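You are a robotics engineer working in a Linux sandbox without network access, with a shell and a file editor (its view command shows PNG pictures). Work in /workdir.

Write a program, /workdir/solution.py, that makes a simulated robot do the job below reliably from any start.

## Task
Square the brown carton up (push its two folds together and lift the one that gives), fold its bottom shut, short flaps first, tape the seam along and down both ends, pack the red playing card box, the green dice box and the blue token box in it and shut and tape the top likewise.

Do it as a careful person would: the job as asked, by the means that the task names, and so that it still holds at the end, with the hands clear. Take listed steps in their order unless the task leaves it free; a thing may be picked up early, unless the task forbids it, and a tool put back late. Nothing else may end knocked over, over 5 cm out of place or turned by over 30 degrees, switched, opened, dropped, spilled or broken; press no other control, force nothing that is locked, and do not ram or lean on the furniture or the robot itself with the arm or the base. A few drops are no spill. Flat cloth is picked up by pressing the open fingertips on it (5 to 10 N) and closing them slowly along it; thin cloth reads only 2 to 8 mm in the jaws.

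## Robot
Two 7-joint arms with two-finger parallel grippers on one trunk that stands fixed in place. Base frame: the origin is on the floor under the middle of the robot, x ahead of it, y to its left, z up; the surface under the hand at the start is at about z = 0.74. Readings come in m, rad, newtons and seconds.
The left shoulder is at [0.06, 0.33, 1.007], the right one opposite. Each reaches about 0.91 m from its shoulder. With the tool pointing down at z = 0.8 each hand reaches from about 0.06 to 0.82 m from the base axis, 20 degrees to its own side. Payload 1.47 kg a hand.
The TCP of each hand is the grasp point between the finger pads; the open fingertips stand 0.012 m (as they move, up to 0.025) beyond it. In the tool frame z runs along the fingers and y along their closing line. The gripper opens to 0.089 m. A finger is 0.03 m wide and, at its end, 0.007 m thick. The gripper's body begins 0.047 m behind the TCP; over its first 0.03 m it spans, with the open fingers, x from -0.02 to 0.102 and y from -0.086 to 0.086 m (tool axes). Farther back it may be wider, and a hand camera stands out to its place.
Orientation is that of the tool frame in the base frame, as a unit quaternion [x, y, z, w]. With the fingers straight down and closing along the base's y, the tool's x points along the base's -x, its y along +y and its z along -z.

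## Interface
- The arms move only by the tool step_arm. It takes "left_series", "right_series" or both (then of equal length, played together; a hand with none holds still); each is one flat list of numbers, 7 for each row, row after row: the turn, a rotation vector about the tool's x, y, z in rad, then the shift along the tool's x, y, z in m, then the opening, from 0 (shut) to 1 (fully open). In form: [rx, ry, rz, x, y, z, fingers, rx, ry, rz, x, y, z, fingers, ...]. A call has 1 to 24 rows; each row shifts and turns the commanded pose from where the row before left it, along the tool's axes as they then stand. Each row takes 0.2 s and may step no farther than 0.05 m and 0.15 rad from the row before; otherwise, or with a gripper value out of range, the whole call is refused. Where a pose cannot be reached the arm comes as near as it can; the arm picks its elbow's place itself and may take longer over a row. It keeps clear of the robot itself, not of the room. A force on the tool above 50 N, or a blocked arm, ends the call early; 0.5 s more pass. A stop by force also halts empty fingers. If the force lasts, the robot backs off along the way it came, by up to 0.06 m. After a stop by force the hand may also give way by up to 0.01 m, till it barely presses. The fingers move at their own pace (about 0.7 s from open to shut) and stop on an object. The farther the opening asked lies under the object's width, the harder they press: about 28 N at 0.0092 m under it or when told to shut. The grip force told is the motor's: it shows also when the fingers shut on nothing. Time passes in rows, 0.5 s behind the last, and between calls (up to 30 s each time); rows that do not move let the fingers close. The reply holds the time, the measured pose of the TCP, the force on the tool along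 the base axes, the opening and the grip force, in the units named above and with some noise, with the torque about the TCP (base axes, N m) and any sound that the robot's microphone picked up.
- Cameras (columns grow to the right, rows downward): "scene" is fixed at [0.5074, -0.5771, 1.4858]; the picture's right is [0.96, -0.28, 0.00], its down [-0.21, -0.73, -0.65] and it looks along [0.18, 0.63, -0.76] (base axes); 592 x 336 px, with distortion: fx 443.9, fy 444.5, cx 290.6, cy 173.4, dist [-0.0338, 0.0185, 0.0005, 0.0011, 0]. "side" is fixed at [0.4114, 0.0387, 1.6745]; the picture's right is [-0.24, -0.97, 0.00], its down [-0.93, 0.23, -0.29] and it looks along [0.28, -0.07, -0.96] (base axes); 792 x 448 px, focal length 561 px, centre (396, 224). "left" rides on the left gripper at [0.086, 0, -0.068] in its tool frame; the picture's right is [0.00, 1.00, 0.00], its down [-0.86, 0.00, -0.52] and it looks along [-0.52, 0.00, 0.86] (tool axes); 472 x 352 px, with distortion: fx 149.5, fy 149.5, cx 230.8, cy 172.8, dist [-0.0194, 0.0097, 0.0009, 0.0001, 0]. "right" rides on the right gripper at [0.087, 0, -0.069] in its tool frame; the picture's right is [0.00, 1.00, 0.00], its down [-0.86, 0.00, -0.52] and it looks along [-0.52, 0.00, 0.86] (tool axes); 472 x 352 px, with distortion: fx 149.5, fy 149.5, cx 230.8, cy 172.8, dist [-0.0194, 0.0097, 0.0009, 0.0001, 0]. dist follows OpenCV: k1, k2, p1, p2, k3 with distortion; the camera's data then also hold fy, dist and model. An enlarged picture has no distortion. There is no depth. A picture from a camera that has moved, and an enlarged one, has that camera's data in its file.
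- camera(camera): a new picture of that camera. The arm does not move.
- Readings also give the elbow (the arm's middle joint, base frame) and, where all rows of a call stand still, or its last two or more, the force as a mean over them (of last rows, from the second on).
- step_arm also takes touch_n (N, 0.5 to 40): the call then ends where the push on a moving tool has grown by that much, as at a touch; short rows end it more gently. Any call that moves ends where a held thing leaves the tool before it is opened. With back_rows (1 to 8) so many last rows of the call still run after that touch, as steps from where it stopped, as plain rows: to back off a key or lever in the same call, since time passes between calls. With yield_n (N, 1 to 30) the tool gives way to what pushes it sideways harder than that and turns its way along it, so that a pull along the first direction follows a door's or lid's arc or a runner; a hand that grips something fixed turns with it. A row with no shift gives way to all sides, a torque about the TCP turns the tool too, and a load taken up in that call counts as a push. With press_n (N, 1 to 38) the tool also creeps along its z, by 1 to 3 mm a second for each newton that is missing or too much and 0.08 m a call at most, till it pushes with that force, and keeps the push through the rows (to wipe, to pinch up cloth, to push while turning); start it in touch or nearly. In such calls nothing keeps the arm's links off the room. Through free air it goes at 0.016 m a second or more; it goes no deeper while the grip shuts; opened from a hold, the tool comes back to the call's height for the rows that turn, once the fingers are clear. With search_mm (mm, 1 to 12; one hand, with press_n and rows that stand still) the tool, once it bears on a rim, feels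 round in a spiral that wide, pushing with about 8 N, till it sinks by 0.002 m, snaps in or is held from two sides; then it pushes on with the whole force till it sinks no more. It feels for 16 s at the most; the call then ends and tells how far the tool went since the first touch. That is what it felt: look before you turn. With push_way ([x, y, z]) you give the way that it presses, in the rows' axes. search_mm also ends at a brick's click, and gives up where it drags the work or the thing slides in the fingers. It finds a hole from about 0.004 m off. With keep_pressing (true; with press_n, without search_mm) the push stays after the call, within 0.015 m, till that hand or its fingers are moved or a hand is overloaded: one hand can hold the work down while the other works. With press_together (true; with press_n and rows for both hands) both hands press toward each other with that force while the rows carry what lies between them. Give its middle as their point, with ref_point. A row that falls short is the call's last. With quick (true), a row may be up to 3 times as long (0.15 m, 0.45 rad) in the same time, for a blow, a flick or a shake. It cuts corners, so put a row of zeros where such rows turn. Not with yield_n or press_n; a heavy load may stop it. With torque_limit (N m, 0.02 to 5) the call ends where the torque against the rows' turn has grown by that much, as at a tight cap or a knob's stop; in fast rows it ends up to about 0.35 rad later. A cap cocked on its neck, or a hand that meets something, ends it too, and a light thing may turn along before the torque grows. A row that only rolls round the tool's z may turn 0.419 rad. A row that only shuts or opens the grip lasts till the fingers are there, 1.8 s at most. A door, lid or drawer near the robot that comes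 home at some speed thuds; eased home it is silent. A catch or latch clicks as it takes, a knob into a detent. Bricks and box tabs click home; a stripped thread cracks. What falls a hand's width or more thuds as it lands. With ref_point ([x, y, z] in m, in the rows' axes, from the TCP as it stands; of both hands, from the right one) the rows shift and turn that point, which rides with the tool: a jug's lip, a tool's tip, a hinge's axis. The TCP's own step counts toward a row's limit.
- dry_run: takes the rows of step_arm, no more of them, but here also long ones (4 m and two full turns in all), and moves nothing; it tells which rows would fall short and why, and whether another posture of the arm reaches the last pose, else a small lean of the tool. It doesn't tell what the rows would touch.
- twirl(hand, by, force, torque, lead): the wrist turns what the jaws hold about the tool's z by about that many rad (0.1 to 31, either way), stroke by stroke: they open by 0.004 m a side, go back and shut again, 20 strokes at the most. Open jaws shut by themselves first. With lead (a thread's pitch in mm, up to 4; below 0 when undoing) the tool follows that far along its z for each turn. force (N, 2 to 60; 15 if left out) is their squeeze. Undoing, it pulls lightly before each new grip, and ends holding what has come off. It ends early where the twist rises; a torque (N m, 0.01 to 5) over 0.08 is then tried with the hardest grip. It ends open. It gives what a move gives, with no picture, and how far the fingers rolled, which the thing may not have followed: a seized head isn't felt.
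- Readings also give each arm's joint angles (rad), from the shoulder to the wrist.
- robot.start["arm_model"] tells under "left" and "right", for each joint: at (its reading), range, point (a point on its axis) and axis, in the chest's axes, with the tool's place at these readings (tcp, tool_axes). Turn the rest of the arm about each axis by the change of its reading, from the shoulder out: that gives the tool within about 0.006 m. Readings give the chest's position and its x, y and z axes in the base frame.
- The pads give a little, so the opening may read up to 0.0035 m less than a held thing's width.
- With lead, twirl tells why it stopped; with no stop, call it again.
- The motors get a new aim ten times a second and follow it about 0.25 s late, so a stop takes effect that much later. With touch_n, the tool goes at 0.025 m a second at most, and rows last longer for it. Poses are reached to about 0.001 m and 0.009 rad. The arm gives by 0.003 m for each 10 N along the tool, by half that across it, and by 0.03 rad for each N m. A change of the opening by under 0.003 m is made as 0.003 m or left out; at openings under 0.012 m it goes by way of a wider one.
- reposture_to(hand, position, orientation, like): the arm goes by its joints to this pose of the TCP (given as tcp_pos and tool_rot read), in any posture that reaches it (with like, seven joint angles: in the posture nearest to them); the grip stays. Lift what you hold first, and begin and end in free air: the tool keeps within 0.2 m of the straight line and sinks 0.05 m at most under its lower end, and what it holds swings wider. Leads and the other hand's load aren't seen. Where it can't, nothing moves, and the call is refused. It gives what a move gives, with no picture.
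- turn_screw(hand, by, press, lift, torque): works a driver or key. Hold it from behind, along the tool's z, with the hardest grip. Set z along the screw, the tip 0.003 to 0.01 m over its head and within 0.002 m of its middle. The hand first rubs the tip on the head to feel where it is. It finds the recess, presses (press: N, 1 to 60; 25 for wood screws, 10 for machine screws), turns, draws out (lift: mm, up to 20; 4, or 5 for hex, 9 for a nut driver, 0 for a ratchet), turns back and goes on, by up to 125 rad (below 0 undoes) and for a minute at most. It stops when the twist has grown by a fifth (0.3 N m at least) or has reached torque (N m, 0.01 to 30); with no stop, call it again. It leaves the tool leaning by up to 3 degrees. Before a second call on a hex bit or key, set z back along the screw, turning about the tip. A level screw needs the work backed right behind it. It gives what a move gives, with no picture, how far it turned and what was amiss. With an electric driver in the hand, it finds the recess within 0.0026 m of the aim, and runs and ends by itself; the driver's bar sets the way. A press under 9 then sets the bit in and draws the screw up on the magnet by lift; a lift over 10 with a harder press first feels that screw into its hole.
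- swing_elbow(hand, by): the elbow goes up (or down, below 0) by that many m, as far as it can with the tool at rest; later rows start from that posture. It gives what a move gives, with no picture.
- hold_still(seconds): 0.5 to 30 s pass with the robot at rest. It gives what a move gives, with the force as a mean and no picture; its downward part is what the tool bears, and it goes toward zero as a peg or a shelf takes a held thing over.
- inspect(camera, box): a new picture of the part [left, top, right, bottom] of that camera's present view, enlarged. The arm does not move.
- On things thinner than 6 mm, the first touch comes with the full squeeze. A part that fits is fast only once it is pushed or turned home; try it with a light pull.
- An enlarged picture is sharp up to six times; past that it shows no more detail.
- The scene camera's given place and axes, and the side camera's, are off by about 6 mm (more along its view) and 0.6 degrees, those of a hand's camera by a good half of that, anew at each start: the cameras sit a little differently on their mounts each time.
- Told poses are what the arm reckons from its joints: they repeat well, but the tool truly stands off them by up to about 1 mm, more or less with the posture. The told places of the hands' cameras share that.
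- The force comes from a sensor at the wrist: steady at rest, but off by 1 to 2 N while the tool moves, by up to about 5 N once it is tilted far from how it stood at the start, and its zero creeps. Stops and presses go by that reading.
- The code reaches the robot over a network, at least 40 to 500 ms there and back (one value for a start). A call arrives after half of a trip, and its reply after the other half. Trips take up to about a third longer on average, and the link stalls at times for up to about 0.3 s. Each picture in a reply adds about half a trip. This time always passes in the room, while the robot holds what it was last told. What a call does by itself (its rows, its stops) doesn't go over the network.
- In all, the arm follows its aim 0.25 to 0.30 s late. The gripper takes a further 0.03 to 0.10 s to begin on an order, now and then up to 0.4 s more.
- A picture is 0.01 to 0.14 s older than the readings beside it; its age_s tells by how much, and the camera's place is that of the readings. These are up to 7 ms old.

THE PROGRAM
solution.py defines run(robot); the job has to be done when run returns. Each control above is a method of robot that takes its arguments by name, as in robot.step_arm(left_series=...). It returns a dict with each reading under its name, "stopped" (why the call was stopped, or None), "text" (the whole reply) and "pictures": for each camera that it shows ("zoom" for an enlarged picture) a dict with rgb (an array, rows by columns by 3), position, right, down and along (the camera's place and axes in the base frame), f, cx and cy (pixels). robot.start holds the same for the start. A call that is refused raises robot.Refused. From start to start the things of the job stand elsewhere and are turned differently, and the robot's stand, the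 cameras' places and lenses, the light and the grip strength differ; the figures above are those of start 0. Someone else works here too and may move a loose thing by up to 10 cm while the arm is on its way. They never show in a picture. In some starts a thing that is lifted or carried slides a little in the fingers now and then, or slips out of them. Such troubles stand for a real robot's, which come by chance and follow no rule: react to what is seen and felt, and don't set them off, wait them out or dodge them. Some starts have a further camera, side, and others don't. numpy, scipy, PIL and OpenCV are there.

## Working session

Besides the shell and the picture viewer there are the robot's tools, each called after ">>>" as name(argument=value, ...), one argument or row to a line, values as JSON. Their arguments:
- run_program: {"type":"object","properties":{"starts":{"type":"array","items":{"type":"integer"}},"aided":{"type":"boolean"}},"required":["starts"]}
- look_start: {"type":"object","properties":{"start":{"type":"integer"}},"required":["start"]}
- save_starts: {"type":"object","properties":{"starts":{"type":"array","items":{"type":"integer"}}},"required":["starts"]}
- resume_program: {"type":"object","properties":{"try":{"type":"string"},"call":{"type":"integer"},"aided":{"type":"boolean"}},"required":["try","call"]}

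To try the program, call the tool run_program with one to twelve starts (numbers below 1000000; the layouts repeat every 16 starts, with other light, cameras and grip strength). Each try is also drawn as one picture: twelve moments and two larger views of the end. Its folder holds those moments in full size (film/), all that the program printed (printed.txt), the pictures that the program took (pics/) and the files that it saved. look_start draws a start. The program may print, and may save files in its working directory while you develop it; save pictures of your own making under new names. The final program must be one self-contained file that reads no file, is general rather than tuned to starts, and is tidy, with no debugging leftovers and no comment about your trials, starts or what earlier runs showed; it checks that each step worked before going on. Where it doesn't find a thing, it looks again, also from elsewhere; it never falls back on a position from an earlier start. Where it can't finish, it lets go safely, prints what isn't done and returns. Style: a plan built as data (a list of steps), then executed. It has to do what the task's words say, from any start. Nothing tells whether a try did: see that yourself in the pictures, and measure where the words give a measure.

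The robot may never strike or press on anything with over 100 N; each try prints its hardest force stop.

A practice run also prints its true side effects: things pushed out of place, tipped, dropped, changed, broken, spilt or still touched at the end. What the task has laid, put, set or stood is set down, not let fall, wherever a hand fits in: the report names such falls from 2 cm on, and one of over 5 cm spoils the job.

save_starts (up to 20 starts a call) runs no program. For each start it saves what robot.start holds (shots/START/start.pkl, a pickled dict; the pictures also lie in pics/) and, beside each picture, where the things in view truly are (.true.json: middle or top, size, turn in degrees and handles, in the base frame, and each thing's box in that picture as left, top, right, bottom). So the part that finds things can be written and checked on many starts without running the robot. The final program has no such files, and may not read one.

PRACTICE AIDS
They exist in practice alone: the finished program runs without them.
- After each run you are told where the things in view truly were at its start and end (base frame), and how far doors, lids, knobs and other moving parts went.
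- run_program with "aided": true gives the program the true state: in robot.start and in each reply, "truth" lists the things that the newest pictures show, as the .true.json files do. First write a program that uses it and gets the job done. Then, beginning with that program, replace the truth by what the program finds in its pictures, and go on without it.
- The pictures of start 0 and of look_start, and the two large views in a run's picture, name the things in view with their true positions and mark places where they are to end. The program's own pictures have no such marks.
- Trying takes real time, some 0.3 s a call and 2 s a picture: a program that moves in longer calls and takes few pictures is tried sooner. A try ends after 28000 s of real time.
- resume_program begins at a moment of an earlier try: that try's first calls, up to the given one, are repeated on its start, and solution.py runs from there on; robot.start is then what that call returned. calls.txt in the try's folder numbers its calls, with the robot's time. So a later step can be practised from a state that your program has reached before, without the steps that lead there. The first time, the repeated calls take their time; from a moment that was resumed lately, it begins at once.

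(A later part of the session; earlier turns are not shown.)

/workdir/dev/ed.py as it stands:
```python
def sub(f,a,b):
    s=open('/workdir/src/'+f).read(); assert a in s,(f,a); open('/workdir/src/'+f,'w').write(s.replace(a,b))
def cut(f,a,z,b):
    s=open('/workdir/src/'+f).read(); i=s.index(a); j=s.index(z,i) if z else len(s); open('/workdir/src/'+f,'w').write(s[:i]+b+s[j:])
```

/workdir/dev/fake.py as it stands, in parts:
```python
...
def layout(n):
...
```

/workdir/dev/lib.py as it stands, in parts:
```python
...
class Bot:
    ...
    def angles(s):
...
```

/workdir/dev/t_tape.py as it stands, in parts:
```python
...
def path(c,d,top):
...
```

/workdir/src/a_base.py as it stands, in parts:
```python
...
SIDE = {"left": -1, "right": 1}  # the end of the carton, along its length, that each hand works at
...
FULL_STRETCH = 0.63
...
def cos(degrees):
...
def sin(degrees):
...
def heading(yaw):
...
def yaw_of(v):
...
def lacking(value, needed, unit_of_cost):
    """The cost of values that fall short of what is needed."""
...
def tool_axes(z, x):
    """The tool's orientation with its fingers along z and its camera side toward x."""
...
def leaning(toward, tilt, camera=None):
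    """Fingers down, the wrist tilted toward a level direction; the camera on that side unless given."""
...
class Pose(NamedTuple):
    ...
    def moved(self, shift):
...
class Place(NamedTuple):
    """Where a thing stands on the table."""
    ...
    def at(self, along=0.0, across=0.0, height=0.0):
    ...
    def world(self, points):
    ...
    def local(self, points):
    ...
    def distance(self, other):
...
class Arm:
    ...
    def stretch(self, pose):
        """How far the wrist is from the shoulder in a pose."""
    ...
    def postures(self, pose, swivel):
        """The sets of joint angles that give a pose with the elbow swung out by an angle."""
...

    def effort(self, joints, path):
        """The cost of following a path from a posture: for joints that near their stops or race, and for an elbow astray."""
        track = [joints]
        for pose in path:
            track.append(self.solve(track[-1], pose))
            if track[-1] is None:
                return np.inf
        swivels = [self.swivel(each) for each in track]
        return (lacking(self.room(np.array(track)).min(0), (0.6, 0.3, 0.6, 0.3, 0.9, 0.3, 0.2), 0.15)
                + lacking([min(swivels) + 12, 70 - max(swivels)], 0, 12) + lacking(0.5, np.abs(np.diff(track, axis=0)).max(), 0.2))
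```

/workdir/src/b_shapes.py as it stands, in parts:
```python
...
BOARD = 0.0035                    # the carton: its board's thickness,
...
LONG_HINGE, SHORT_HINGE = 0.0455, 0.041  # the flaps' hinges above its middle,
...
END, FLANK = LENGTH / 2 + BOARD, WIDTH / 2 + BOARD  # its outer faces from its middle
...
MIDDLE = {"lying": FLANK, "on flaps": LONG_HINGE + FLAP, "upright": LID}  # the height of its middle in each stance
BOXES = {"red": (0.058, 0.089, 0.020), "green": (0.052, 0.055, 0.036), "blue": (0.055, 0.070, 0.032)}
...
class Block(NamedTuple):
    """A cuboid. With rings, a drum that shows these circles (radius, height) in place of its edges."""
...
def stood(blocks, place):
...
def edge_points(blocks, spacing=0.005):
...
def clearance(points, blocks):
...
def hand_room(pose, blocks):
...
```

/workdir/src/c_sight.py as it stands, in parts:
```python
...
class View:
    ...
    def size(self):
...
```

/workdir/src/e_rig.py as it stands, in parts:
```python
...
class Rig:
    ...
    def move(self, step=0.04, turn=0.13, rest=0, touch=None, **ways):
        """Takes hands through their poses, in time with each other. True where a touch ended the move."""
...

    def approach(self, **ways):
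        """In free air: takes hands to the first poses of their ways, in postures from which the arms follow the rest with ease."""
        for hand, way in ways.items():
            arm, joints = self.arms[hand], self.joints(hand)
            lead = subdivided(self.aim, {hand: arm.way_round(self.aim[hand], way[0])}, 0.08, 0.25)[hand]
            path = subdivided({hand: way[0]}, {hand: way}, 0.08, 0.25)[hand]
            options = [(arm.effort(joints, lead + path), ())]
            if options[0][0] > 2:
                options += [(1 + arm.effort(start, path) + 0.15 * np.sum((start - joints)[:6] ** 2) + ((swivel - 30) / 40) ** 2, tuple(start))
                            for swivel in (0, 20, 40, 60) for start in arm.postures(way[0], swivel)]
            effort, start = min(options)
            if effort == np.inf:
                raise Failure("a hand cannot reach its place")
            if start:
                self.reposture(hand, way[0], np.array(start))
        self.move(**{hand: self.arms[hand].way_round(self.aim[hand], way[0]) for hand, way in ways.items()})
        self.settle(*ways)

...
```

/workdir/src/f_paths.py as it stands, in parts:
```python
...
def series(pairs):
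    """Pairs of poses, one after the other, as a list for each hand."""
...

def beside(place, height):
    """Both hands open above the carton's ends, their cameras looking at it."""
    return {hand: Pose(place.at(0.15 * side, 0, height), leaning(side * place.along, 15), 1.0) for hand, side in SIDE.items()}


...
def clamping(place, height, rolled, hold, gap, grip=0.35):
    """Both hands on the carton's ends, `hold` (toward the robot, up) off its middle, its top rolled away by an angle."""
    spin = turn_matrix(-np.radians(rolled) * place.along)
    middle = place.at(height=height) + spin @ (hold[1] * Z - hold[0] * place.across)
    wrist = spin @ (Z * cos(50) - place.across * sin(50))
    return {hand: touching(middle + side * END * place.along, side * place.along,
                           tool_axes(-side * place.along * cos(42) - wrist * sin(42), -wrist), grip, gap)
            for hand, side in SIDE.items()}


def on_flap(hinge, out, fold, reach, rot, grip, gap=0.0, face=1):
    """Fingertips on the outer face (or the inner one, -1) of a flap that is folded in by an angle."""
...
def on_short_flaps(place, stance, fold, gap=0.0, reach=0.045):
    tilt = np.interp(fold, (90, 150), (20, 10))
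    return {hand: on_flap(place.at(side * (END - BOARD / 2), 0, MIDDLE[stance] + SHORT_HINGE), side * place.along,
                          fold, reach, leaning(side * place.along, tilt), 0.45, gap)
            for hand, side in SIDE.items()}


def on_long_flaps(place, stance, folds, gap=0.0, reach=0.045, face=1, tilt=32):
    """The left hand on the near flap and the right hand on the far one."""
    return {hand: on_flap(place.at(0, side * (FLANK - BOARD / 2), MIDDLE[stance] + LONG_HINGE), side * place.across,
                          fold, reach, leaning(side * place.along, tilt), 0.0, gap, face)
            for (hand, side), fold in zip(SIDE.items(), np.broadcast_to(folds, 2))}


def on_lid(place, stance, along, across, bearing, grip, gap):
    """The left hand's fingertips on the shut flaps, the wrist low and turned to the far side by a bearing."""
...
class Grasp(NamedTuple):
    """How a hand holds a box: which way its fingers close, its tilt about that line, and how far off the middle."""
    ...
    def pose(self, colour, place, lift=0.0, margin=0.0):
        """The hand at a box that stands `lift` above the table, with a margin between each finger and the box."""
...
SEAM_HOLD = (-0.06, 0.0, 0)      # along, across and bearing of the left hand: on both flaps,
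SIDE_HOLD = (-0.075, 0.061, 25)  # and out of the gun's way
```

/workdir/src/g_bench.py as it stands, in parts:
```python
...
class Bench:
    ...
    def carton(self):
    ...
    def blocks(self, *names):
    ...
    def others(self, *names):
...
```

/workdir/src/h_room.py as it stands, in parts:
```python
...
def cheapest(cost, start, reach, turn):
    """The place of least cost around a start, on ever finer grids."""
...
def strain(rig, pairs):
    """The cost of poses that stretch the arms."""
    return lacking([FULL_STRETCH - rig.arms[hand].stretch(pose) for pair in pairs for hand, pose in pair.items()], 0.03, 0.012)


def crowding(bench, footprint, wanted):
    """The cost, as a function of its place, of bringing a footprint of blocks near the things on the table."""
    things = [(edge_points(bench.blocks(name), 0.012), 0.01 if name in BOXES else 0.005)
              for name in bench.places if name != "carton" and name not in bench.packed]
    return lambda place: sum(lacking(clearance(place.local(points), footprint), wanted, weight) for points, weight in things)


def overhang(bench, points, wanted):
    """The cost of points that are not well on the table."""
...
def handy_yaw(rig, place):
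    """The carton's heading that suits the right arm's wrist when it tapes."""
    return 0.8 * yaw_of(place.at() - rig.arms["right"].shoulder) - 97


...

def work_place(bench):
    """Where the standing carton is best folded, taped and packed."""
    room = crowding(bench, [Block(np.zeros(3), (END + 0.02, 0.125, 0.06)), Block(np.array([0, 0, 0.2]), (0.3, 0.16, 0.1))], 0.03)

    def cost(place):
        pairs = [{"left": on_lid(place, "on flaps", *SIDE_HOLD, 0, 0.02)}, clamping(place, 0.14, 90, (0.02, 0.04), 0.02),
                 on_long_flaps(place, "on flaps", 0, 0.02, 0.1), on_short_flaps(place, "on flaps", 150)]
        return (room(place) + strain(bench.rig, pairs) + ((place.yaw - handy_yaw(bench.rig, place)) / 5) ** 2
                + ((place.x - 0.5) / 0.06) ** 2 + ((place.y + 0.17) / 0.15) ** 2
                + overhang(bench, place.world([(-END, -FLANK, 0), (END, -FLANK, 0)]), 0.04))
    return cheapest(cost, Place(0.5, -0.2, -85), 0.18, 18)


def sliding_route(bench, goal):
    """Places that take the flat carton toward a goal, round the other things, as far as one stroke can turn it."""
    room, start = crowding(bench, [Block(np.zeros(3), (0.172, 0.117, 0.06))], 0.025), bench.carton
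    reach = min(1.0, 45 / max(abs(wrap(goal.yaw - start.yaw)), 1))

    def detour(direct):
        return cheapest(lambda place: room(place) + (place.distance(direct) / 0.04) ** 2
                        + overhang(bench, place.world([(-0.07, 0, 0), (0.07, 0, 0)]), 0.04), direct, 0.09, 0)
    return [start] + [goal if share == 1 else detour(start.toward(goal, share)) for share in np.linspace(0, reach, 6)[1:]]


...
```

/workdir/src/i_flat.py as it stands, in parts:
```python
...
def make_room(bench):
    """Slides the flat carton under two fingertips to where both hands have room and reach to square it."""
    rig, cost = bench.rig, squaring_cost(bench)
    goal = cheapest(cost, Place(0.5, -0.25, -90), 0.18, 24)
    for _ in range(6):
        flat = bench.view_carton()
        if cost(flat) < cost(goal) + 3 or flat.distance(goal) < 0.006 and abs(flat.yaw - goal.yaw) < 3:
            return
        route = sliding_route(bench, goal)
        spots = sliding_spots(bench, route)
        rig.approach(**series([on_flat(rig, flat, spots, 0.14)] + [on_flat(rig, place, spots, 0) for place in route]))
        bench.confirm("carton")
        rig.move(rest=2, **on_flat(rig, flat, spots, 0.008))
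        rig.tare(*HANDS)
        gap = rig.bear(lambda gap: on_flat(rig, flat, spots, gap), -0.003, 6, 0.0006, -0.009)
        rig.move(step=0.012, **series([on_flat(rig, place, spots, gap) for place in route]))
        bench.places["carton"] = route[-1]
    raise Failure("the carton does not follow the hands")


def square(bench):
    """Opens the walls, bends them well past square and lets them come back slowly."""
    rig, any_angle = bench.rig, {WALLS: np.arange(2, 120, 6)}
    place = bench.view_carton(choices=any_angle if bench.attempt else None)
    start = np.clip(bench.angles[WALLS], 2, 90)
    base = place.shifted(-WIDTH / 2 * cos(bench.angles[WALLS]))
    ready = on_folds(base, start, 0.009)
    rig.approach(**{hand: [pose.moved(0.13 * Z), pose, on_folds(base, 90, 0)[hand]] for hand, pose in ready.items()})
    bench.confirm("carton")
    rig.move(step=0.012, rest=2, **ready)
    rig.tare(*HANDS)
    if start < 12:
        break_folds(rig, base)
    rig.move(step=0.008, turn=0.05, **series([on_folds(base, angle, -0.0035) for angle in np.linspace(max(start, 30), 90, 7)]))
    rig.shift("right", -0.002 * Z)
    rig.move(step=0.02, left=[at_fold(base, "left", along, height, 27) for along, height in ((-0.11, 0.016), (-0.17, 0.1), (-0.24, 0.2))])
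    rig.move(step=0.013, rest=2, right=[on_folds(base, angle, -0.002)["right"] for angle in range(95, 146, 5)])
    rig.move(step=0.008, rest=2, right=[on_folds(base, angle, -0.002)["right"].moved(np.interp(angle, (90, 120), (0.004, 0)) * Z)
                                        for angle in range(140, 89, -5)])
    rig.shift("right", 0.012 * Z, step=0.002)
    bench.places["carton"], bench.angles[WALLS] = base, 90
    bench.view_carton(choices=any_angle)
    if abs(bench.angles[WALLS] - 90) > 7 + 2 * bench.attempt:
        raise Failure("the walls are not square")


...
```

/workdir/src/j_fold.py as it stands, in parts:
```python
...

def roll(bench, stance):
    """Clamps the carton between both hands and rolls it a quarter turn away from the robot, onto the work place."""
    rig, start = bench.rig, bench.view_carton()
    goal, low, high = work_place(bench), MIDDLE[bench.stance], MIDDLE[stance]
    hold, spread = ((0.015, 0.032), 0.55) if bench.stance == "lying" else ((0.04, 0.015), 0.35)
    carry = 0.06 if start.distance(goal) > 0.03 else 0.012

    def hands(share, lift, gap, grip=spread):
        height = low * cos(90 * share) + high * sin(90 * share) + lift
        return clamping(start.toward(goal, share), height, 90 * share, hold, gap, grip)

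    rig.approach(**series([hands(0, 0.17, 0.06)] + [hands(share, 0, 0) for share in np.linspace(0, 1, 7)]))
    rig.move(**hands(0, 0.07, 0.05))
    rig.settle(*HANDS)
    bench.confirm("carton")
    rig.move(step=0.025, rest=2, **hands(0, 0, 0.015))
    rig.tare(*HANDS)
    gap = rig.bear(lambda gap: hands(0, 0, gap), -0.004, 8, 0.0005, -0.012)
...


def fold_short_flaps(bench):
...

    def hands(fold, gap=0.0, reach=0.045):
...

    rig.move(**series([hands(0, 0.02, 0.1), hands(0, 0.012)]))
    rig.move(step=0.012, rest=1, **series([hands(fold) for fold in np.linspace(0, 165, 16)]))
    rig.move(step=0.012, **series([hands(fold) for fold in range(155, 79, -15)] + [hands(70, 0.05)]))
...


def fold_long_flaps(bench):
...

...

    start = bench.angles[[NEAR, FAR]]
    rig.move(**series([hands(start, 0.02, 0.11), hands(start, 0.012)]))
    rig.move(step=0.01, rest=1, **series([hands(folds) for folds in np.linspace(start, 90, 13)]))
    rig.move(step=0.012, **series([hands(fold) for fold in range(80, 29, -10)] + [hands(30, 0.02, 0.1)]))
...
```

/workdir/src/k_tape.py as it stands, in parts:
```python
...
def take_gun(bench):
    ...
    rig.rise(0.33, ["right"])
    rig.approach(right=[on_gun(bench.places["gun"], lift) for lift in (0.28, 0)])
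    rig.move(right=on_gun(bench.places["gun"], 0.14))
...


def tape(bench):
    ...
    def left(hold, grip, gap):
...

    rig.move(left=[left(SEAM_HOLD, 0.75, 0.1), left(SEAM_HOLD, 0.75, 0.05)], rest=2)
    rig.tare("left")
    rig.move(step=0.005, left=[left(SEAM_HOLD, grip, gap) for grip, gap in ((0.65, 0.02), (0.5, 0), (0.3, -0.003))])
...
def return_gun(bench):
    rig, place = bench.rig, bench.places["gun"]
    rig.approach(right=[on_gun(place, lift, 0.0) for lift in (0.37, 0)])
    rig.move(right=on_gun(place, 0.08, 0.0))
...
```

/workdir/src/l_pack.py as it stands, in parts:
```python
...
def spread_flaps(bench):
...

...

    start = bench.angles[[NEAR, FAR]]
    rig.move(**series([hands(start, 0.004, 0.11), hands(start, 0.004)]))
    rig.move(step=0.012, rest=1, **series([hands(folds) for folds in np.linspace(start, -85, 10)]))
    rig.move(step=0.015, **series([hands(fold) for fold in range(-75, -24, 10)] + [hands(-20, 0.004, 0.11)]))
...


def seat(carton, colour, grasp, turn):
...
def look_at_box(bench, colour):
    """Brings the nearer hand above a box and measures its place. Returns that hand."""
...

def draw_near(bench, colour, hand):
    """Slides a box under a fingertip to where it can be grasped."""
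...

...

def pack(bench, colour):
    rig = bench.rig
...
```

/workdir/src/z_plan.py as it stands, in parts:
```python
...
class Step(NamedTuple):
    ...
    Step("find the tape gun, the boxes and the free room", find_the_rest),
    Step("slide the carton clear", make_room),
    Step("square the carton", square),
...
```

```bash
cd /workdir/dev; python - <<'E'
from ed import *
sub('h_room.py','0.8 * yaw_of(place.at() - rig.arms["right"].shoulder) - 97','0.68 * yaw_of(place.at() - rig.arms["right"].shoulder) - 88')
sub('h_room.py','''"""The carton's heading that suits the right arm's wrist when it tapes."""''','''"""The carton's heading that suits the right wrist when it tapes, and keeps it clear of the left arm."""''')
sub('h_room.py','''    """The cost of poses that stretch the arms."""
    return lacking([FULL_STRETCH - rig.arms[hand].stretch(pose) for pair in pairs for hand, pose in pair.items()], 0.03, 0.012)
''','''    """The cost of poses that stretch the arms or fold them tight."""
    stretches = np.array([rig.arms[hand].stretch(pose) for pair in pairs for hand, pose in pair.items()])
    return lacking(FULL_STRETCH - stretches, 0.03, 0.012) + lacking(stretches, 0.2, 0.015)
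''')
sub('h_room.py','''def crowding(bench, footprint, wanted):''','''def crowding(bench, footprint, wanted, box_cost=np.inf):''')
sub('h_room.py','''    things = [(edge_points(bench.blocks(name), 0.012), 0.01 if name in BOXES else 0.005)
              for name in bench.places if name != "carton" and name not in bench.packed]
    return lambda place: sum(lacking(clearance(place.local(points), footprint), wanted, weight) for points, weight in things)
''','''    things = [(edge_points(bench.blocks(name), 0.012), *((0.01, box_cost) if name in BOXES else (0.005, np.inf)))
              for name in bench.places if name != "carton" and name not in bench.packed]
    return lambda place: sum(min(lacking(clearance(place.local(points), footprint), wanted, weight), most)
                             for points, weight, most in things)
''')
cut('h_room.py','def work_place','def sliding_route','''WORK_ROOM = [Block(np.zeros(3), (END + 0.02, 0.125, 0.06)), Block(0.2 * Z, (0.3, 0.16, 0.1))]


def work_place(bench, box_cost=np.inf):
    """Where the standing carton is best folded, taped and packed."""
    room = crowding(bench, WORK_ROOM, 0.025, box_cost)

    def cost(place):
        pairs = [{"left": on_lid(place, "on flaps", *SIDE_HOLD, 0, 0.02)}, clamping(place, 0.14, 90, (0.015, 0.032), 0.02),
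                 on_long_flaps(place, "on flaps", 0, 0.02, 0.1), on_short_flaps(place, "on flaps", 150)]
        return (room(place) + strain(bench.rig, pairs) + ((place.yaw - handy_yaw(bench.rig, place)) / 3) ** 2
                + ((place.x - 0.48) / 0.04) ** 2 + ((place.y + 0.19) / 0.1) ** 2
                + overhang(bench, place.world([(-END, -FLANK, 0), (END, -FLANK, 0)]), 0.03))
    return cheapest(cost, Place(0.5, -0.2, -78), 0.18, 18)


''')
sub('a_base.py','def effort(self, joints, path):','def effort(self, joints, path, elbow):')
sub('a_base.py','[min(swivels) + 12, 70 - max(swivels)]','[min(swivels) - elbow[0], elbow[1] - max(swivels)]')
sub('e_rig.py','def approach(self, **ways):','def approach(self, elbow=(-12, 70), **ways):')
sub('e_rig.py','arm.effort(joints, lead + path)','arm.effort(joints, lead + path, elbow)')
sub('e_rig.py','''            if options[0][0] > 2:
                options += [(1 + arm.effort(start, path) + 0.15 * np.sum((start - joints)[:6] ** 2) + ((swivel - 30) / 40) ** 2, tuple(start))
                            for swivel in (0, 20, 40, 60) for start in arm.postures(way[0], swivel)]''','''            if options[0][0] > 2:
                options += [(1 + arm.effort(start, path, elbow) + 0.15 * np.sum((start - joints)[:6] ** 2), tuple(start))
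                            for swivel in np.linspace(elbow[0] + 12, elbow[1] - 10, 4) for start in arm.postures(way[0], swivel)]''')
sub('f_paths.py','cos(42) - wrist * sin(42)','cos(50) - wrist * sin(50)')
sub('j_fold.py','''    hold, spread = ((0.015, 0.032), 0.55) if bench.stance == "lying" else ((0.04, 0.015), 0.35)
''','''    *hold, spread = CLAMPS[stance]
''')
sub('j_fold.py','''def roll(bench''','''# For the roll into each stance: where the hands clamp (toward the robot, up) and how far their fingers are spread.
CLAMPS = {"on flaps": (0.015, 0.032, 0.55), "lying": (0.04, 0.015, 0.35), "upright": (0.023, 0.03, 0.35)}


def roll(bench''')
sub('j_fold.py','''    rig.move(**series([hands(0, 0.02, 0.1), hands(0, 0.012)]))
''','''    rig.approach(**series([hands(0, 0.02, 0.13), hands(90), hands(165)]))
    rig.move(**hands(0, 0.012))
''')
sub('j_fold.py','''    rig.move(**series([hands(start, 0.02, 0.11), hands(start, 0.012)]))
''','''    rig.approach(**series([hands(start, 0.01, 0.14), hands(45), hands(90)]))
    rig.move(**hands(start, 0.012))
''')
sub('j_fold.py','hands(0, 0.17, 0.06)','hands(0, bench.top - low + 0.07, 0.06)')
sub('l_pack.py','''    rig.move(**series([hands(start, 0.004, 0.11), hands(start, 0.004)]))
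''','''    rig.approach(**series([hands(start, 0.004, 0.13), hands(-40), hands(-85)]))
    rig.move(**hands(start, 0.004))
''')
sub('i_flat.py','((-0.11, 0.016), (-0.17, 0.1), (-0.24, 0.2))','((-0.106, 0.02), (-0.12, 0.08), (-0.24, 0.2))')
sub('i_flat.py','cost(goal) + 3','cost(goal) + 1')
cut('l_pack.py','def draw_near','    goal = cheapest','''def slide_box(bench, colour, hand, reserved=()):
    """Slides a box under a fingertip to a free place within easy reach."""
    rig, arm, start = bench.rig, bench.rig.arms[hand], bench.places[colour]
    around = bench.others(colour)

    def cost(place):
        way = np.linspace(start.at(height=0.01), place.at(height=0.01), 6)
        return (lacking(clearance(way[2:], around), 0.055, 0.01) + lacking(clearance(way[-1], [*around, *reserved]), 0.08, 0.012)
                + lacking(0.64, np.linalg.norm((place.at() - arm.shoulder)[:2]), 0.01) + overhang(bench, [place.at()], 0.06)
                + ((place.distance(start) - 0.04) / 0.08) ** 2)

''')
sub('l_pack.py','draw_near(bench','slide_box(bench')
sub('l_pack.py','''def pack(bench''','''def clear_work_place(bench):
    """Slides aside any box that lies where the carton is to stand."""
    reserved = stood(WORK_ROOM, work_place(bench, box_cost=6))
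    for colour in BOXES:
        if clearance(edge_points(bench.blocks(colour)), reserved) < 0:
            slide_box(bench, colour, look_at_box(bench, colour), reserved)
            look_at_box(bench, colour)


def pack(bench''')
sub('z_plan.py','''    Step("slide the carton clear"''','''    Step("clear a place to work", clear_work_place),
    Step("slide the carton clear"''')
E
cat > all.sh <<'E'
export OMP_NUM_THREADS=1; cd /workdir/dev; python fake.py 0 1 2 3 4 5 6 7 $@ > /tmp/a.txt 2>&1 & python fake.py 8 9 10 11 12 13 14 15 $@ > /tmp/b.txt 2>&1; wait; cat /tmp/a.txt /tmp/b.txt | sed 's/[0-9]* fold_long_flaps . hands [-0-9.]*\( | \)\?//g; s/[0-9]* spread_flaps . hands [-0-9.]* | //g'
E
bash all.sh
```

```text
   SHORT roll left [-0.1  0.2  0.5  2.2 -1.6 -0.4  3.1]
L0 [  0.52  -0.12 -88.4 ] t75 rep rollL 
    5 FAIL a hand cannot reach its place | 5 roll l J7 0
   SHORT roll left [-0.1  0.1  0.8  2.5 -0.7 -0.2  3.1]
L1 [  0.46  -0.19 -75.6 ] t232 rep rollL,rollR,tapeR,returnR,rollL,rollR 
    5 roll l J7 0 | 5 roll>approach l J7 0.0415 | 6 fold_short_flaps>approach l J7 0.0241 | 6 fold_short_flaps l J7 0 | 7 fold_long_flaps>approach l J7 0 | 7 fold_long_flaps l J7 0 | 11 FAIL a hand cannot reach its place | 11 roll l J7 0
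   SHORT tape>rise right [ 2.8 -0.9 -3.1  0.3 -2.7 -1.3  2.5]
L2 [  0.49  -0.15 -76.8 ] t129 rep rollL 
    5 roll>reposture l carton -0.000949 | 9 FAIL a hand cannot reach its place | 9 tape>rise r J3 0 | 9 tape>rise r sw- -175
L3 [  0.47  -0.28 -84.  ] t517 rep rollL,tapeR,returnR,rollL,rollL,packR,packL,packL 
    7 fold_long_flaps>approach l J7 0.0463 | 7 fold_long_flaps l J7 0 | 13 spread_flaps>approach l hands 0.00752 | 13 spread_flaps>approach r hands 0.00704 | 13 spread_flaps l J7 0 | 14 pack r carton -0.00167 | 18 fold_long_flaps>approach l J7 0 | 18 fold_long_flaps l J7 0.0153 | 
L4 [  0.47  -0.2  -76.8 ] t509 rep rollL,tapeR,fold_lL,returnR 
    5 roll>reposture l carton -0.000901 | 9 tape>roll_along r arms 0.0661 | 9 tape r arms 0.0952 | 9 tape l arms 0.107 | 12 roll r gun -0.000164 | 13 spread_flaps>approach l J7 0.0994 | 13 spread_flaps>approach l hands 0.00741 | 13 spread_flaps>approach r hands 0.00702 | 13 spread_flaps l J7 0 | 14 pack l carton -0.00167 | 18 fold_long_flaps l J7 0 | 
L5 [  0.46  -0.33 -88.8 ] t524 rep squareR,rollL,tapeR,returnR,rollL,rollR,rollL,packL,packR,take_gR,tapeR,returnR 
    13 spread_flaps>approach l hands 0.00749 | 13 spread_flaps>approach r hands 0.00701 | 13 spread_flaps l J7 0.106 | 14 pack r carton -0.00166 | 
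L6 [  0.47  -0.27 -82.8 ] t533 rep rollL,take_gR,returnR,rollL,rollR,rollL,packR,packR,fold_sL 
    7 fold_long_flaps>approach l J7 0.0712 | 7 fold_long_flaps l J7 0.0171 | 13 spread_flaps>approach l hands 0.00752 | 13 spread_flaps>approach r hands 0.00705 | 13 spread_flaps l J7 0 | 14 pack>reposture r carton -0.000606 | 14 pack r carton -0.00166 | 18 fold_long_flaps>approach l J7 0 | 18 fold_long_flaps l J7 0.0166 | 
   SHORT tape left [-0.5  1.5  1.5  2.  -1.6  0.6 -3.1]
L7 [  0.46  -0.23 -78.  ] t536 rep make_rL,squareR,rollL,rollL,packL 
    2 clear_work_place>slide_box l red -0.00444 | 2 clear_work_place>slide_box l green -0.00472 | 6 fold_short_flaps l J7 0.0516 | 7 fold_long_flaps>approach l J7 0.000745 | 7 fold_long_flaps l J7 0 | 13 spread_flaps>approach l J7 0 | 13 spread_flaps>approach l hands 0.00726 | 13 spread_flaps>approach r hands 0.00704 | 13 spread_flaps l J7 0 | 14 pack l carton -0.00166 | 15 pack l carton 0.00168 | 16 pack l carton -0.00118 | 17 fold_short_flaps l J7 0.0266 | 18 fold_long_flaps>approach l J7 0.0768 | 20 FAIL a hand cannot reach its place | 20 tape>approach l J7 0.0768 | 20 tape l J7 0
L8 [  0.49  -0.28 -86.4 ] t550 rep take_gR,returnR,rollL,rollL,rollR,packR,fold_sL 
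    9 tape>roll_along r arms 0.113 | 9 tape r arms 0.127 | 13 spread_flaps>approach l hands 0.00749 | 13 spread_flaps>approach r hands 0.00703 | 13 spread_flaps l J7 0.0544 | 14 pack r carton -0.00166 | 18 fold_long_flaps>approach l J7 0 | 18 fold_long_flaps l J7 0.0156 | 
   SHORT roll>approach left [ 0.1 -0.   0.5  2.3 -1.2 -0.1  3.1]
L9 [  0.5   -0.24 -84.  ] t250 rep rollL,take_gR,rollL,rollR 
    7 fold_long_flaps>approach l J7 0.0348 | 7 fold_long_flaps l J7 0 | 9 tape r J7 0 | 12 FAIL a hand cannot reach its place | 12 roll>approach l J7 0
   SHORT roll left [ 0.4  1.6  2.3  0.4  1.8 -1.5 -0.4]
L10 [  0.48  -0.25 -81.6 ] t231 rep rollL,tapeR,returnR,rollL 
    7 fold_long_flaps>approach l J7 0.073 | 7 fold_long_flaps l J7 0.0129 | 11 FAIL a hand cannot reach its place | 11 roll l J6 0.11 | 11 roll l sw- -46.8
L11 [  0.47  -0.25 -80.4 ] t297 rep make_rR,rollL,rollL,rollR,rollL 
    13 spread_flaps>approach l J7 0.0821 | 13 spread_flaps>approach l hands 0.00757 | 13 spread_flaps>approach r hands 0.0071 | 13 spread_flaps l J7 0 | 14 FAIL a hand cannot reach its place
L12 [  0.47  -0.2  -76.8 ] t535 rep make_rR,rollL,fold_sL,rollR,rollR,fold_lL,take_gR,tapeR,returnR,returnR 
    5 roll>reposture l carton -0.00106 | 6 fold_short_flaps l J7 0.0813 | 7 fold_long_flaps>approach l J7 0.0822 | 7 fold_long_flaps l J7 0 | 13 spread_flaps>approach l hands 0.00743 | 13 spread_flaps>approach r hands 0.00697 | 13 spread_flaps l J7 0 | 14 pack l carton -0.00167 | 18 fold_long_flaps l J7 0.0788
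L13 [  0.47  -0.24 -79.2 ] t309 rep rollL,rollR,rollL,rollL,rollL 
    5 roll l J7 0 | 6 fold_short_flaps l J7 0 | 6 fold_short_flaps>rise l J7 0.0771 | 6 fold_short_flaps>approach l J7 0.111 | 7 fold_long_flaps>approach l J7 0 | 7 fold_long_flaps l J7 0 | 13 spread_flaps>approach l hands 0.00744 | 13 spread_flaps>approach r hands 0.00699 | 14 FAIL a hand cannot reach its place
   SHORT roll left [-0.1  0.1  0.8  2.5 -0.7 -0.2  3.1]
L14 [  0.46  -0.19 -75.6 ] t230 rep rollL,take_gR,tapeR,returnR,returnR,rollL 
    6 fold_short_flaps l J7 0 | 7 fold_long_flaps>approach l J7 0 | 7 fold_long_flaps l J7 0 | 11 FAIL a hand cannot reach its place | 11 roll l J7 0
L15 [  0.51  -0.24 -86.4 ] t512 rep make_rR,take_gR,tapeR,returnR,returnR,rollL,packR,take_gR,tapeR,returnR,returnR 
    8 take_gun r carton -0.000961 | 9 tape>roll_along r arms 0.0794 | 9 tape r arms 0.1 | 9 tape l arms 0.106 | 10 return_gun r carton -0.000915 | 11 roll l J7 0 | 13 spread_flaps>approach l hands 0.00743 | 13 spread_flaps>approach r hands 0.00699 | 14 pack r carton -0.00166 | 16 pack l carton 0.00189 | 20 tape r J7 0 | 20 tape>roll_along r arms 0.0991 | 20 tape r arms 0.123
```

```bash
cd /workdir/dev; python - <<'E'
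from ed import *
sub('f_paths.py','tool_axes(-side * place.along * cos(50) - wrist * sin(50), -wrist)','tool_axes(-side * place.along * cos(45 + 6 * side) - wrist * sin(45 + 6 * side), -side * wrist)')
sub('f_paths.py','''fold, reach, leaning(side * place.along, tilt), 0.45, gap)''','''fold, reach, over_end(place, hand, tilt), 0.0, gap)''')
sub('f_paths.py','''on_flap(place.at(0, side * (FLANK - BOARD / 2), MIDDLE[stance] + LONG_HINGE), side * place.across,
                          fold, reach, leaning(side * place.along, tilt), 0.0, gap, face)''','''on_flap(place.at(0.008 * side, side * (FLANK - BOARD / 2), MIDDLE[stance] + LONG_HINGE), side * place.across,
                          fold, reach, over_end(place, hand, tilt), 0.0, gap, face)''')
sub('f_paths.py','''def beside(place, height):''','''def over_end(place, hand, tilt):
    """A hand that leans out over its end of the carton. The left camera is turned ahead, which spares that wrist."""
    return leaning(SIDE[hand] * place.along, tilt, heading(place.yaw + (145 if hand == "left" else 0)))


def beside(place, height):''')
sub('f_paths.py','leaning(side * place.along, 15), 1.0)','leaning(side * place.along, 15, heading(80) if hand == "left" else None), 1.0)')
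sub('j_fold.py','''[hands(share, 0, 0) for share in np.linspace(0, 1, 7)]))''','''[hands(0, 0, 0)] + [hands(share, carry, 0) for share in np.linspace(0, 1, 7)] + [hands(1, 0.1, 0.06)]))''')
sub('k_tape.py','for lift in (0.28, 0)]','for lift in (0.28, 0, 0.37)]')
sub('k_tape.py','for lift in (0.37, 0)]','for lift in (0.37, 0, 0.3)]')
sub('k_tape.py','''    rig.move(left=[left(SEAM_HOLD, 0.75, 0.1), left(SEAM_HOLD, 0.75, 0.05)], rest=2)
''','''    rig.approach((55, 95), left=[left(SEAM_HOLD, 0.75, 0.12), left(SEAM_HOLD, 0, 0), left(SIDE_HOLD, 0, 0)])
    rig.move(rest=2, left=left(SEAM_HOLD, 0.75, 0.05))
''')
E
cat > /tmp/g.py <<'E'
import sys; sys.path.insert(0,'/workdir/dev')
from fake import *
b=layout(9); b.places['carton']=Place(.48,-.2,-90); b.stance='upright'; b.lower=90
for spl in(-25,-38):
  b.angles[:]=[90,spl,0,spl,0]; b.packed=[]
  for col in BOXES:
    R=[]; inside=b.blocks('carton',*b.packed); size=BOXES[col]
    for tilt,off,turn in itertools.product(range(-30,31,5),np.linspace(-1,1,7)*(size[1]/2-.016),(0,180)):
        g=Grasp('left',0,tilt,off); p=g.pose(col,seat(b.carton,col,g,turn),SEATS[col][1],.005)
        r=min(hand_room(p.moved(h*Z),inside) for h in(0.004,.02,.04,.06))
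        R.append((round(r,4),tilt,round(off,3),turn))
    for turn in(0,180): print(spl,col,[tuple(map(float,r)) for r in sorted(R,key=lambda r:-min(r[0],.006)+1e-5*abs(r[1])+.01*abs(r[2])) if r[3]==turn][:5])
    b.packed.append(col); b.places[col]=seat(b.carton,col,g,0)
E
python /tmp/g.py
```

```text
-25 red [(0.0047, 10.0, 0.019, 0.0), (0.0046, 15.0, 0.009, 0.0), (0.0045, 20.0, 0.0, 0.0), (0.0034, 5.0, 0.028, 0.0), (0.0022, 25.0, -0.01, 0.0)]
-25 red [(0.0047, 10.0, 0.019, 180.0), (0.0046, 15.0, 0.009, 180.0), (0.0045, 20.0, 0.0, 180.0), (0.0034, 5.0, 0.028, 180.0), (0.0022, 25.0, -0.01, 180.0)]
-25 green [(0.0085, 0.0, 0.004, 0.0), (0.0082, 5.0, 0.0, 0.0), (0.0117, 0.0, 0.008, 0.0), (0.0116, 5.0, -0.004, 0.0), (0.0082, 0.0, 0.012, 0.0)]
-25 green [(0.0095, 0.0, 0.004, 180.0), (0.0067, 5.0, 0.0, 180.0), (0.006, 0.0, 0.008, 180.0), (0.0101, 5.0, -0.004, 180.0), (0.0069, 5.0, -0.008, 180.0)]
-25 blue [(0.0077, 5.0, 0.0, 0.0), (0.0083, 0.0, 0.006, 0.0), (0.0072, 10.0, -0.006, 0.0), (0.0136, -25.0, 0.0, 0.0), (0.0093, -20.0, -0.006, 0.0)]
-25 blue [(0.0061, 0.0, 0.0, 180.0), (0.0085, 0.0, 0.006, 180.0), (0.0095, 5.0, -0.006, 180.0), (0.0074, -5.0, 0.013, 180.0), (0.008, -5.0, 0.019, 180.0)]
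-38 red [(0.0045, -20.0, 0.028, 0.0), (0.0026, -10.0, 0.0, 0.0), (0.0023, -15.0, 0.009, 0.0), (0.0008, 25.0, 0.0, 0.0), (0.0008, 30.0, -0.01, 0.0)]
-38 red [(0.0045, -20.0, 0.028, 180.0), (0.0026, -10.0, 0.0, 180.0), (0.0023, -15.0, 0.009, 180.0), (0.0008, 25.0, 0.0, 180.0), (0.0008, 30.0, -0.01, 180.0)]
-38 green [(0.0161, 0.0, 0.0, 0.0), (0.0131, 0.0, -0.004, 0.0), (0.0192, 0.0, 0.004, 0.0), (0.0082, -5.0, 0.0, 0.0), (0.0151, 5.0, 0.0, 0.0)]
-38 green [(0.0096, -15.0, 0.0, 180.0), (0.0115, -15.0, -0.004, 180.0), (0.0086, -15.0, 0.004, 180.0), (0.0203, -20.0, 0.0, 180.0), (0.0142, -15.0, -0.008, 180.0)]
-38 blue [(0.0081, -15.0, 0.0, 0.0), (0.0197, -20.0, 0.0, 0.0), (0.0131, -15.0, -0.006, 0.0), (0.0062, -10.0, -0.013, 0.0), (0.0165, -25.0, 0.0, 0.0)]
-38 blue [(0.016, 0.0, 0.0, 180.0), (0.0081, -5.0, 0.0, 180.0), (0.0103, 5.0, 0.0, 180.0), (0.011, 0.0, -0.006, 180.0), (0.0167, 0.0, 0.006, 180.0)]
```

```bash
cd /workdir; wc -l src/*.py dev/*.py
```

```text
   269 src/a_base.py
   127 src/b_shapes.py
   209 src/c_sight.py
    75 src/d_survey.py
   154 src/e_rig.py
   122 src/f_paths.py
   148 src/g_bench.py
    89 src/h_room.py
    96 src/i_flat.py
    69 src/j_fold.py
   116 src/k_tape.py
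   142 src/l_pack.py
    60 src/z_plan.py
    10 dev/build.py
     4 dev/ed.py
    94 dev/fake.py
    17 dev/gunmap.py
    75 dev/harness.py
    71 dev/kin.py
    16 dev/layouts.py
   135 dev/lib.py
    12 dev/mont.py
    38 dev/off.py
    14 dev/plot.py
   130 dev/sk.py
    10 dev/t2.py
     9 dev/t3.py
     7 dev/t4.py
     8 dev/t5.py
    27 dev/t_tape.py
    20 dev/truth.py
    20 dev/vis.py
    21 dev/x_survey.py
  2414 total
```

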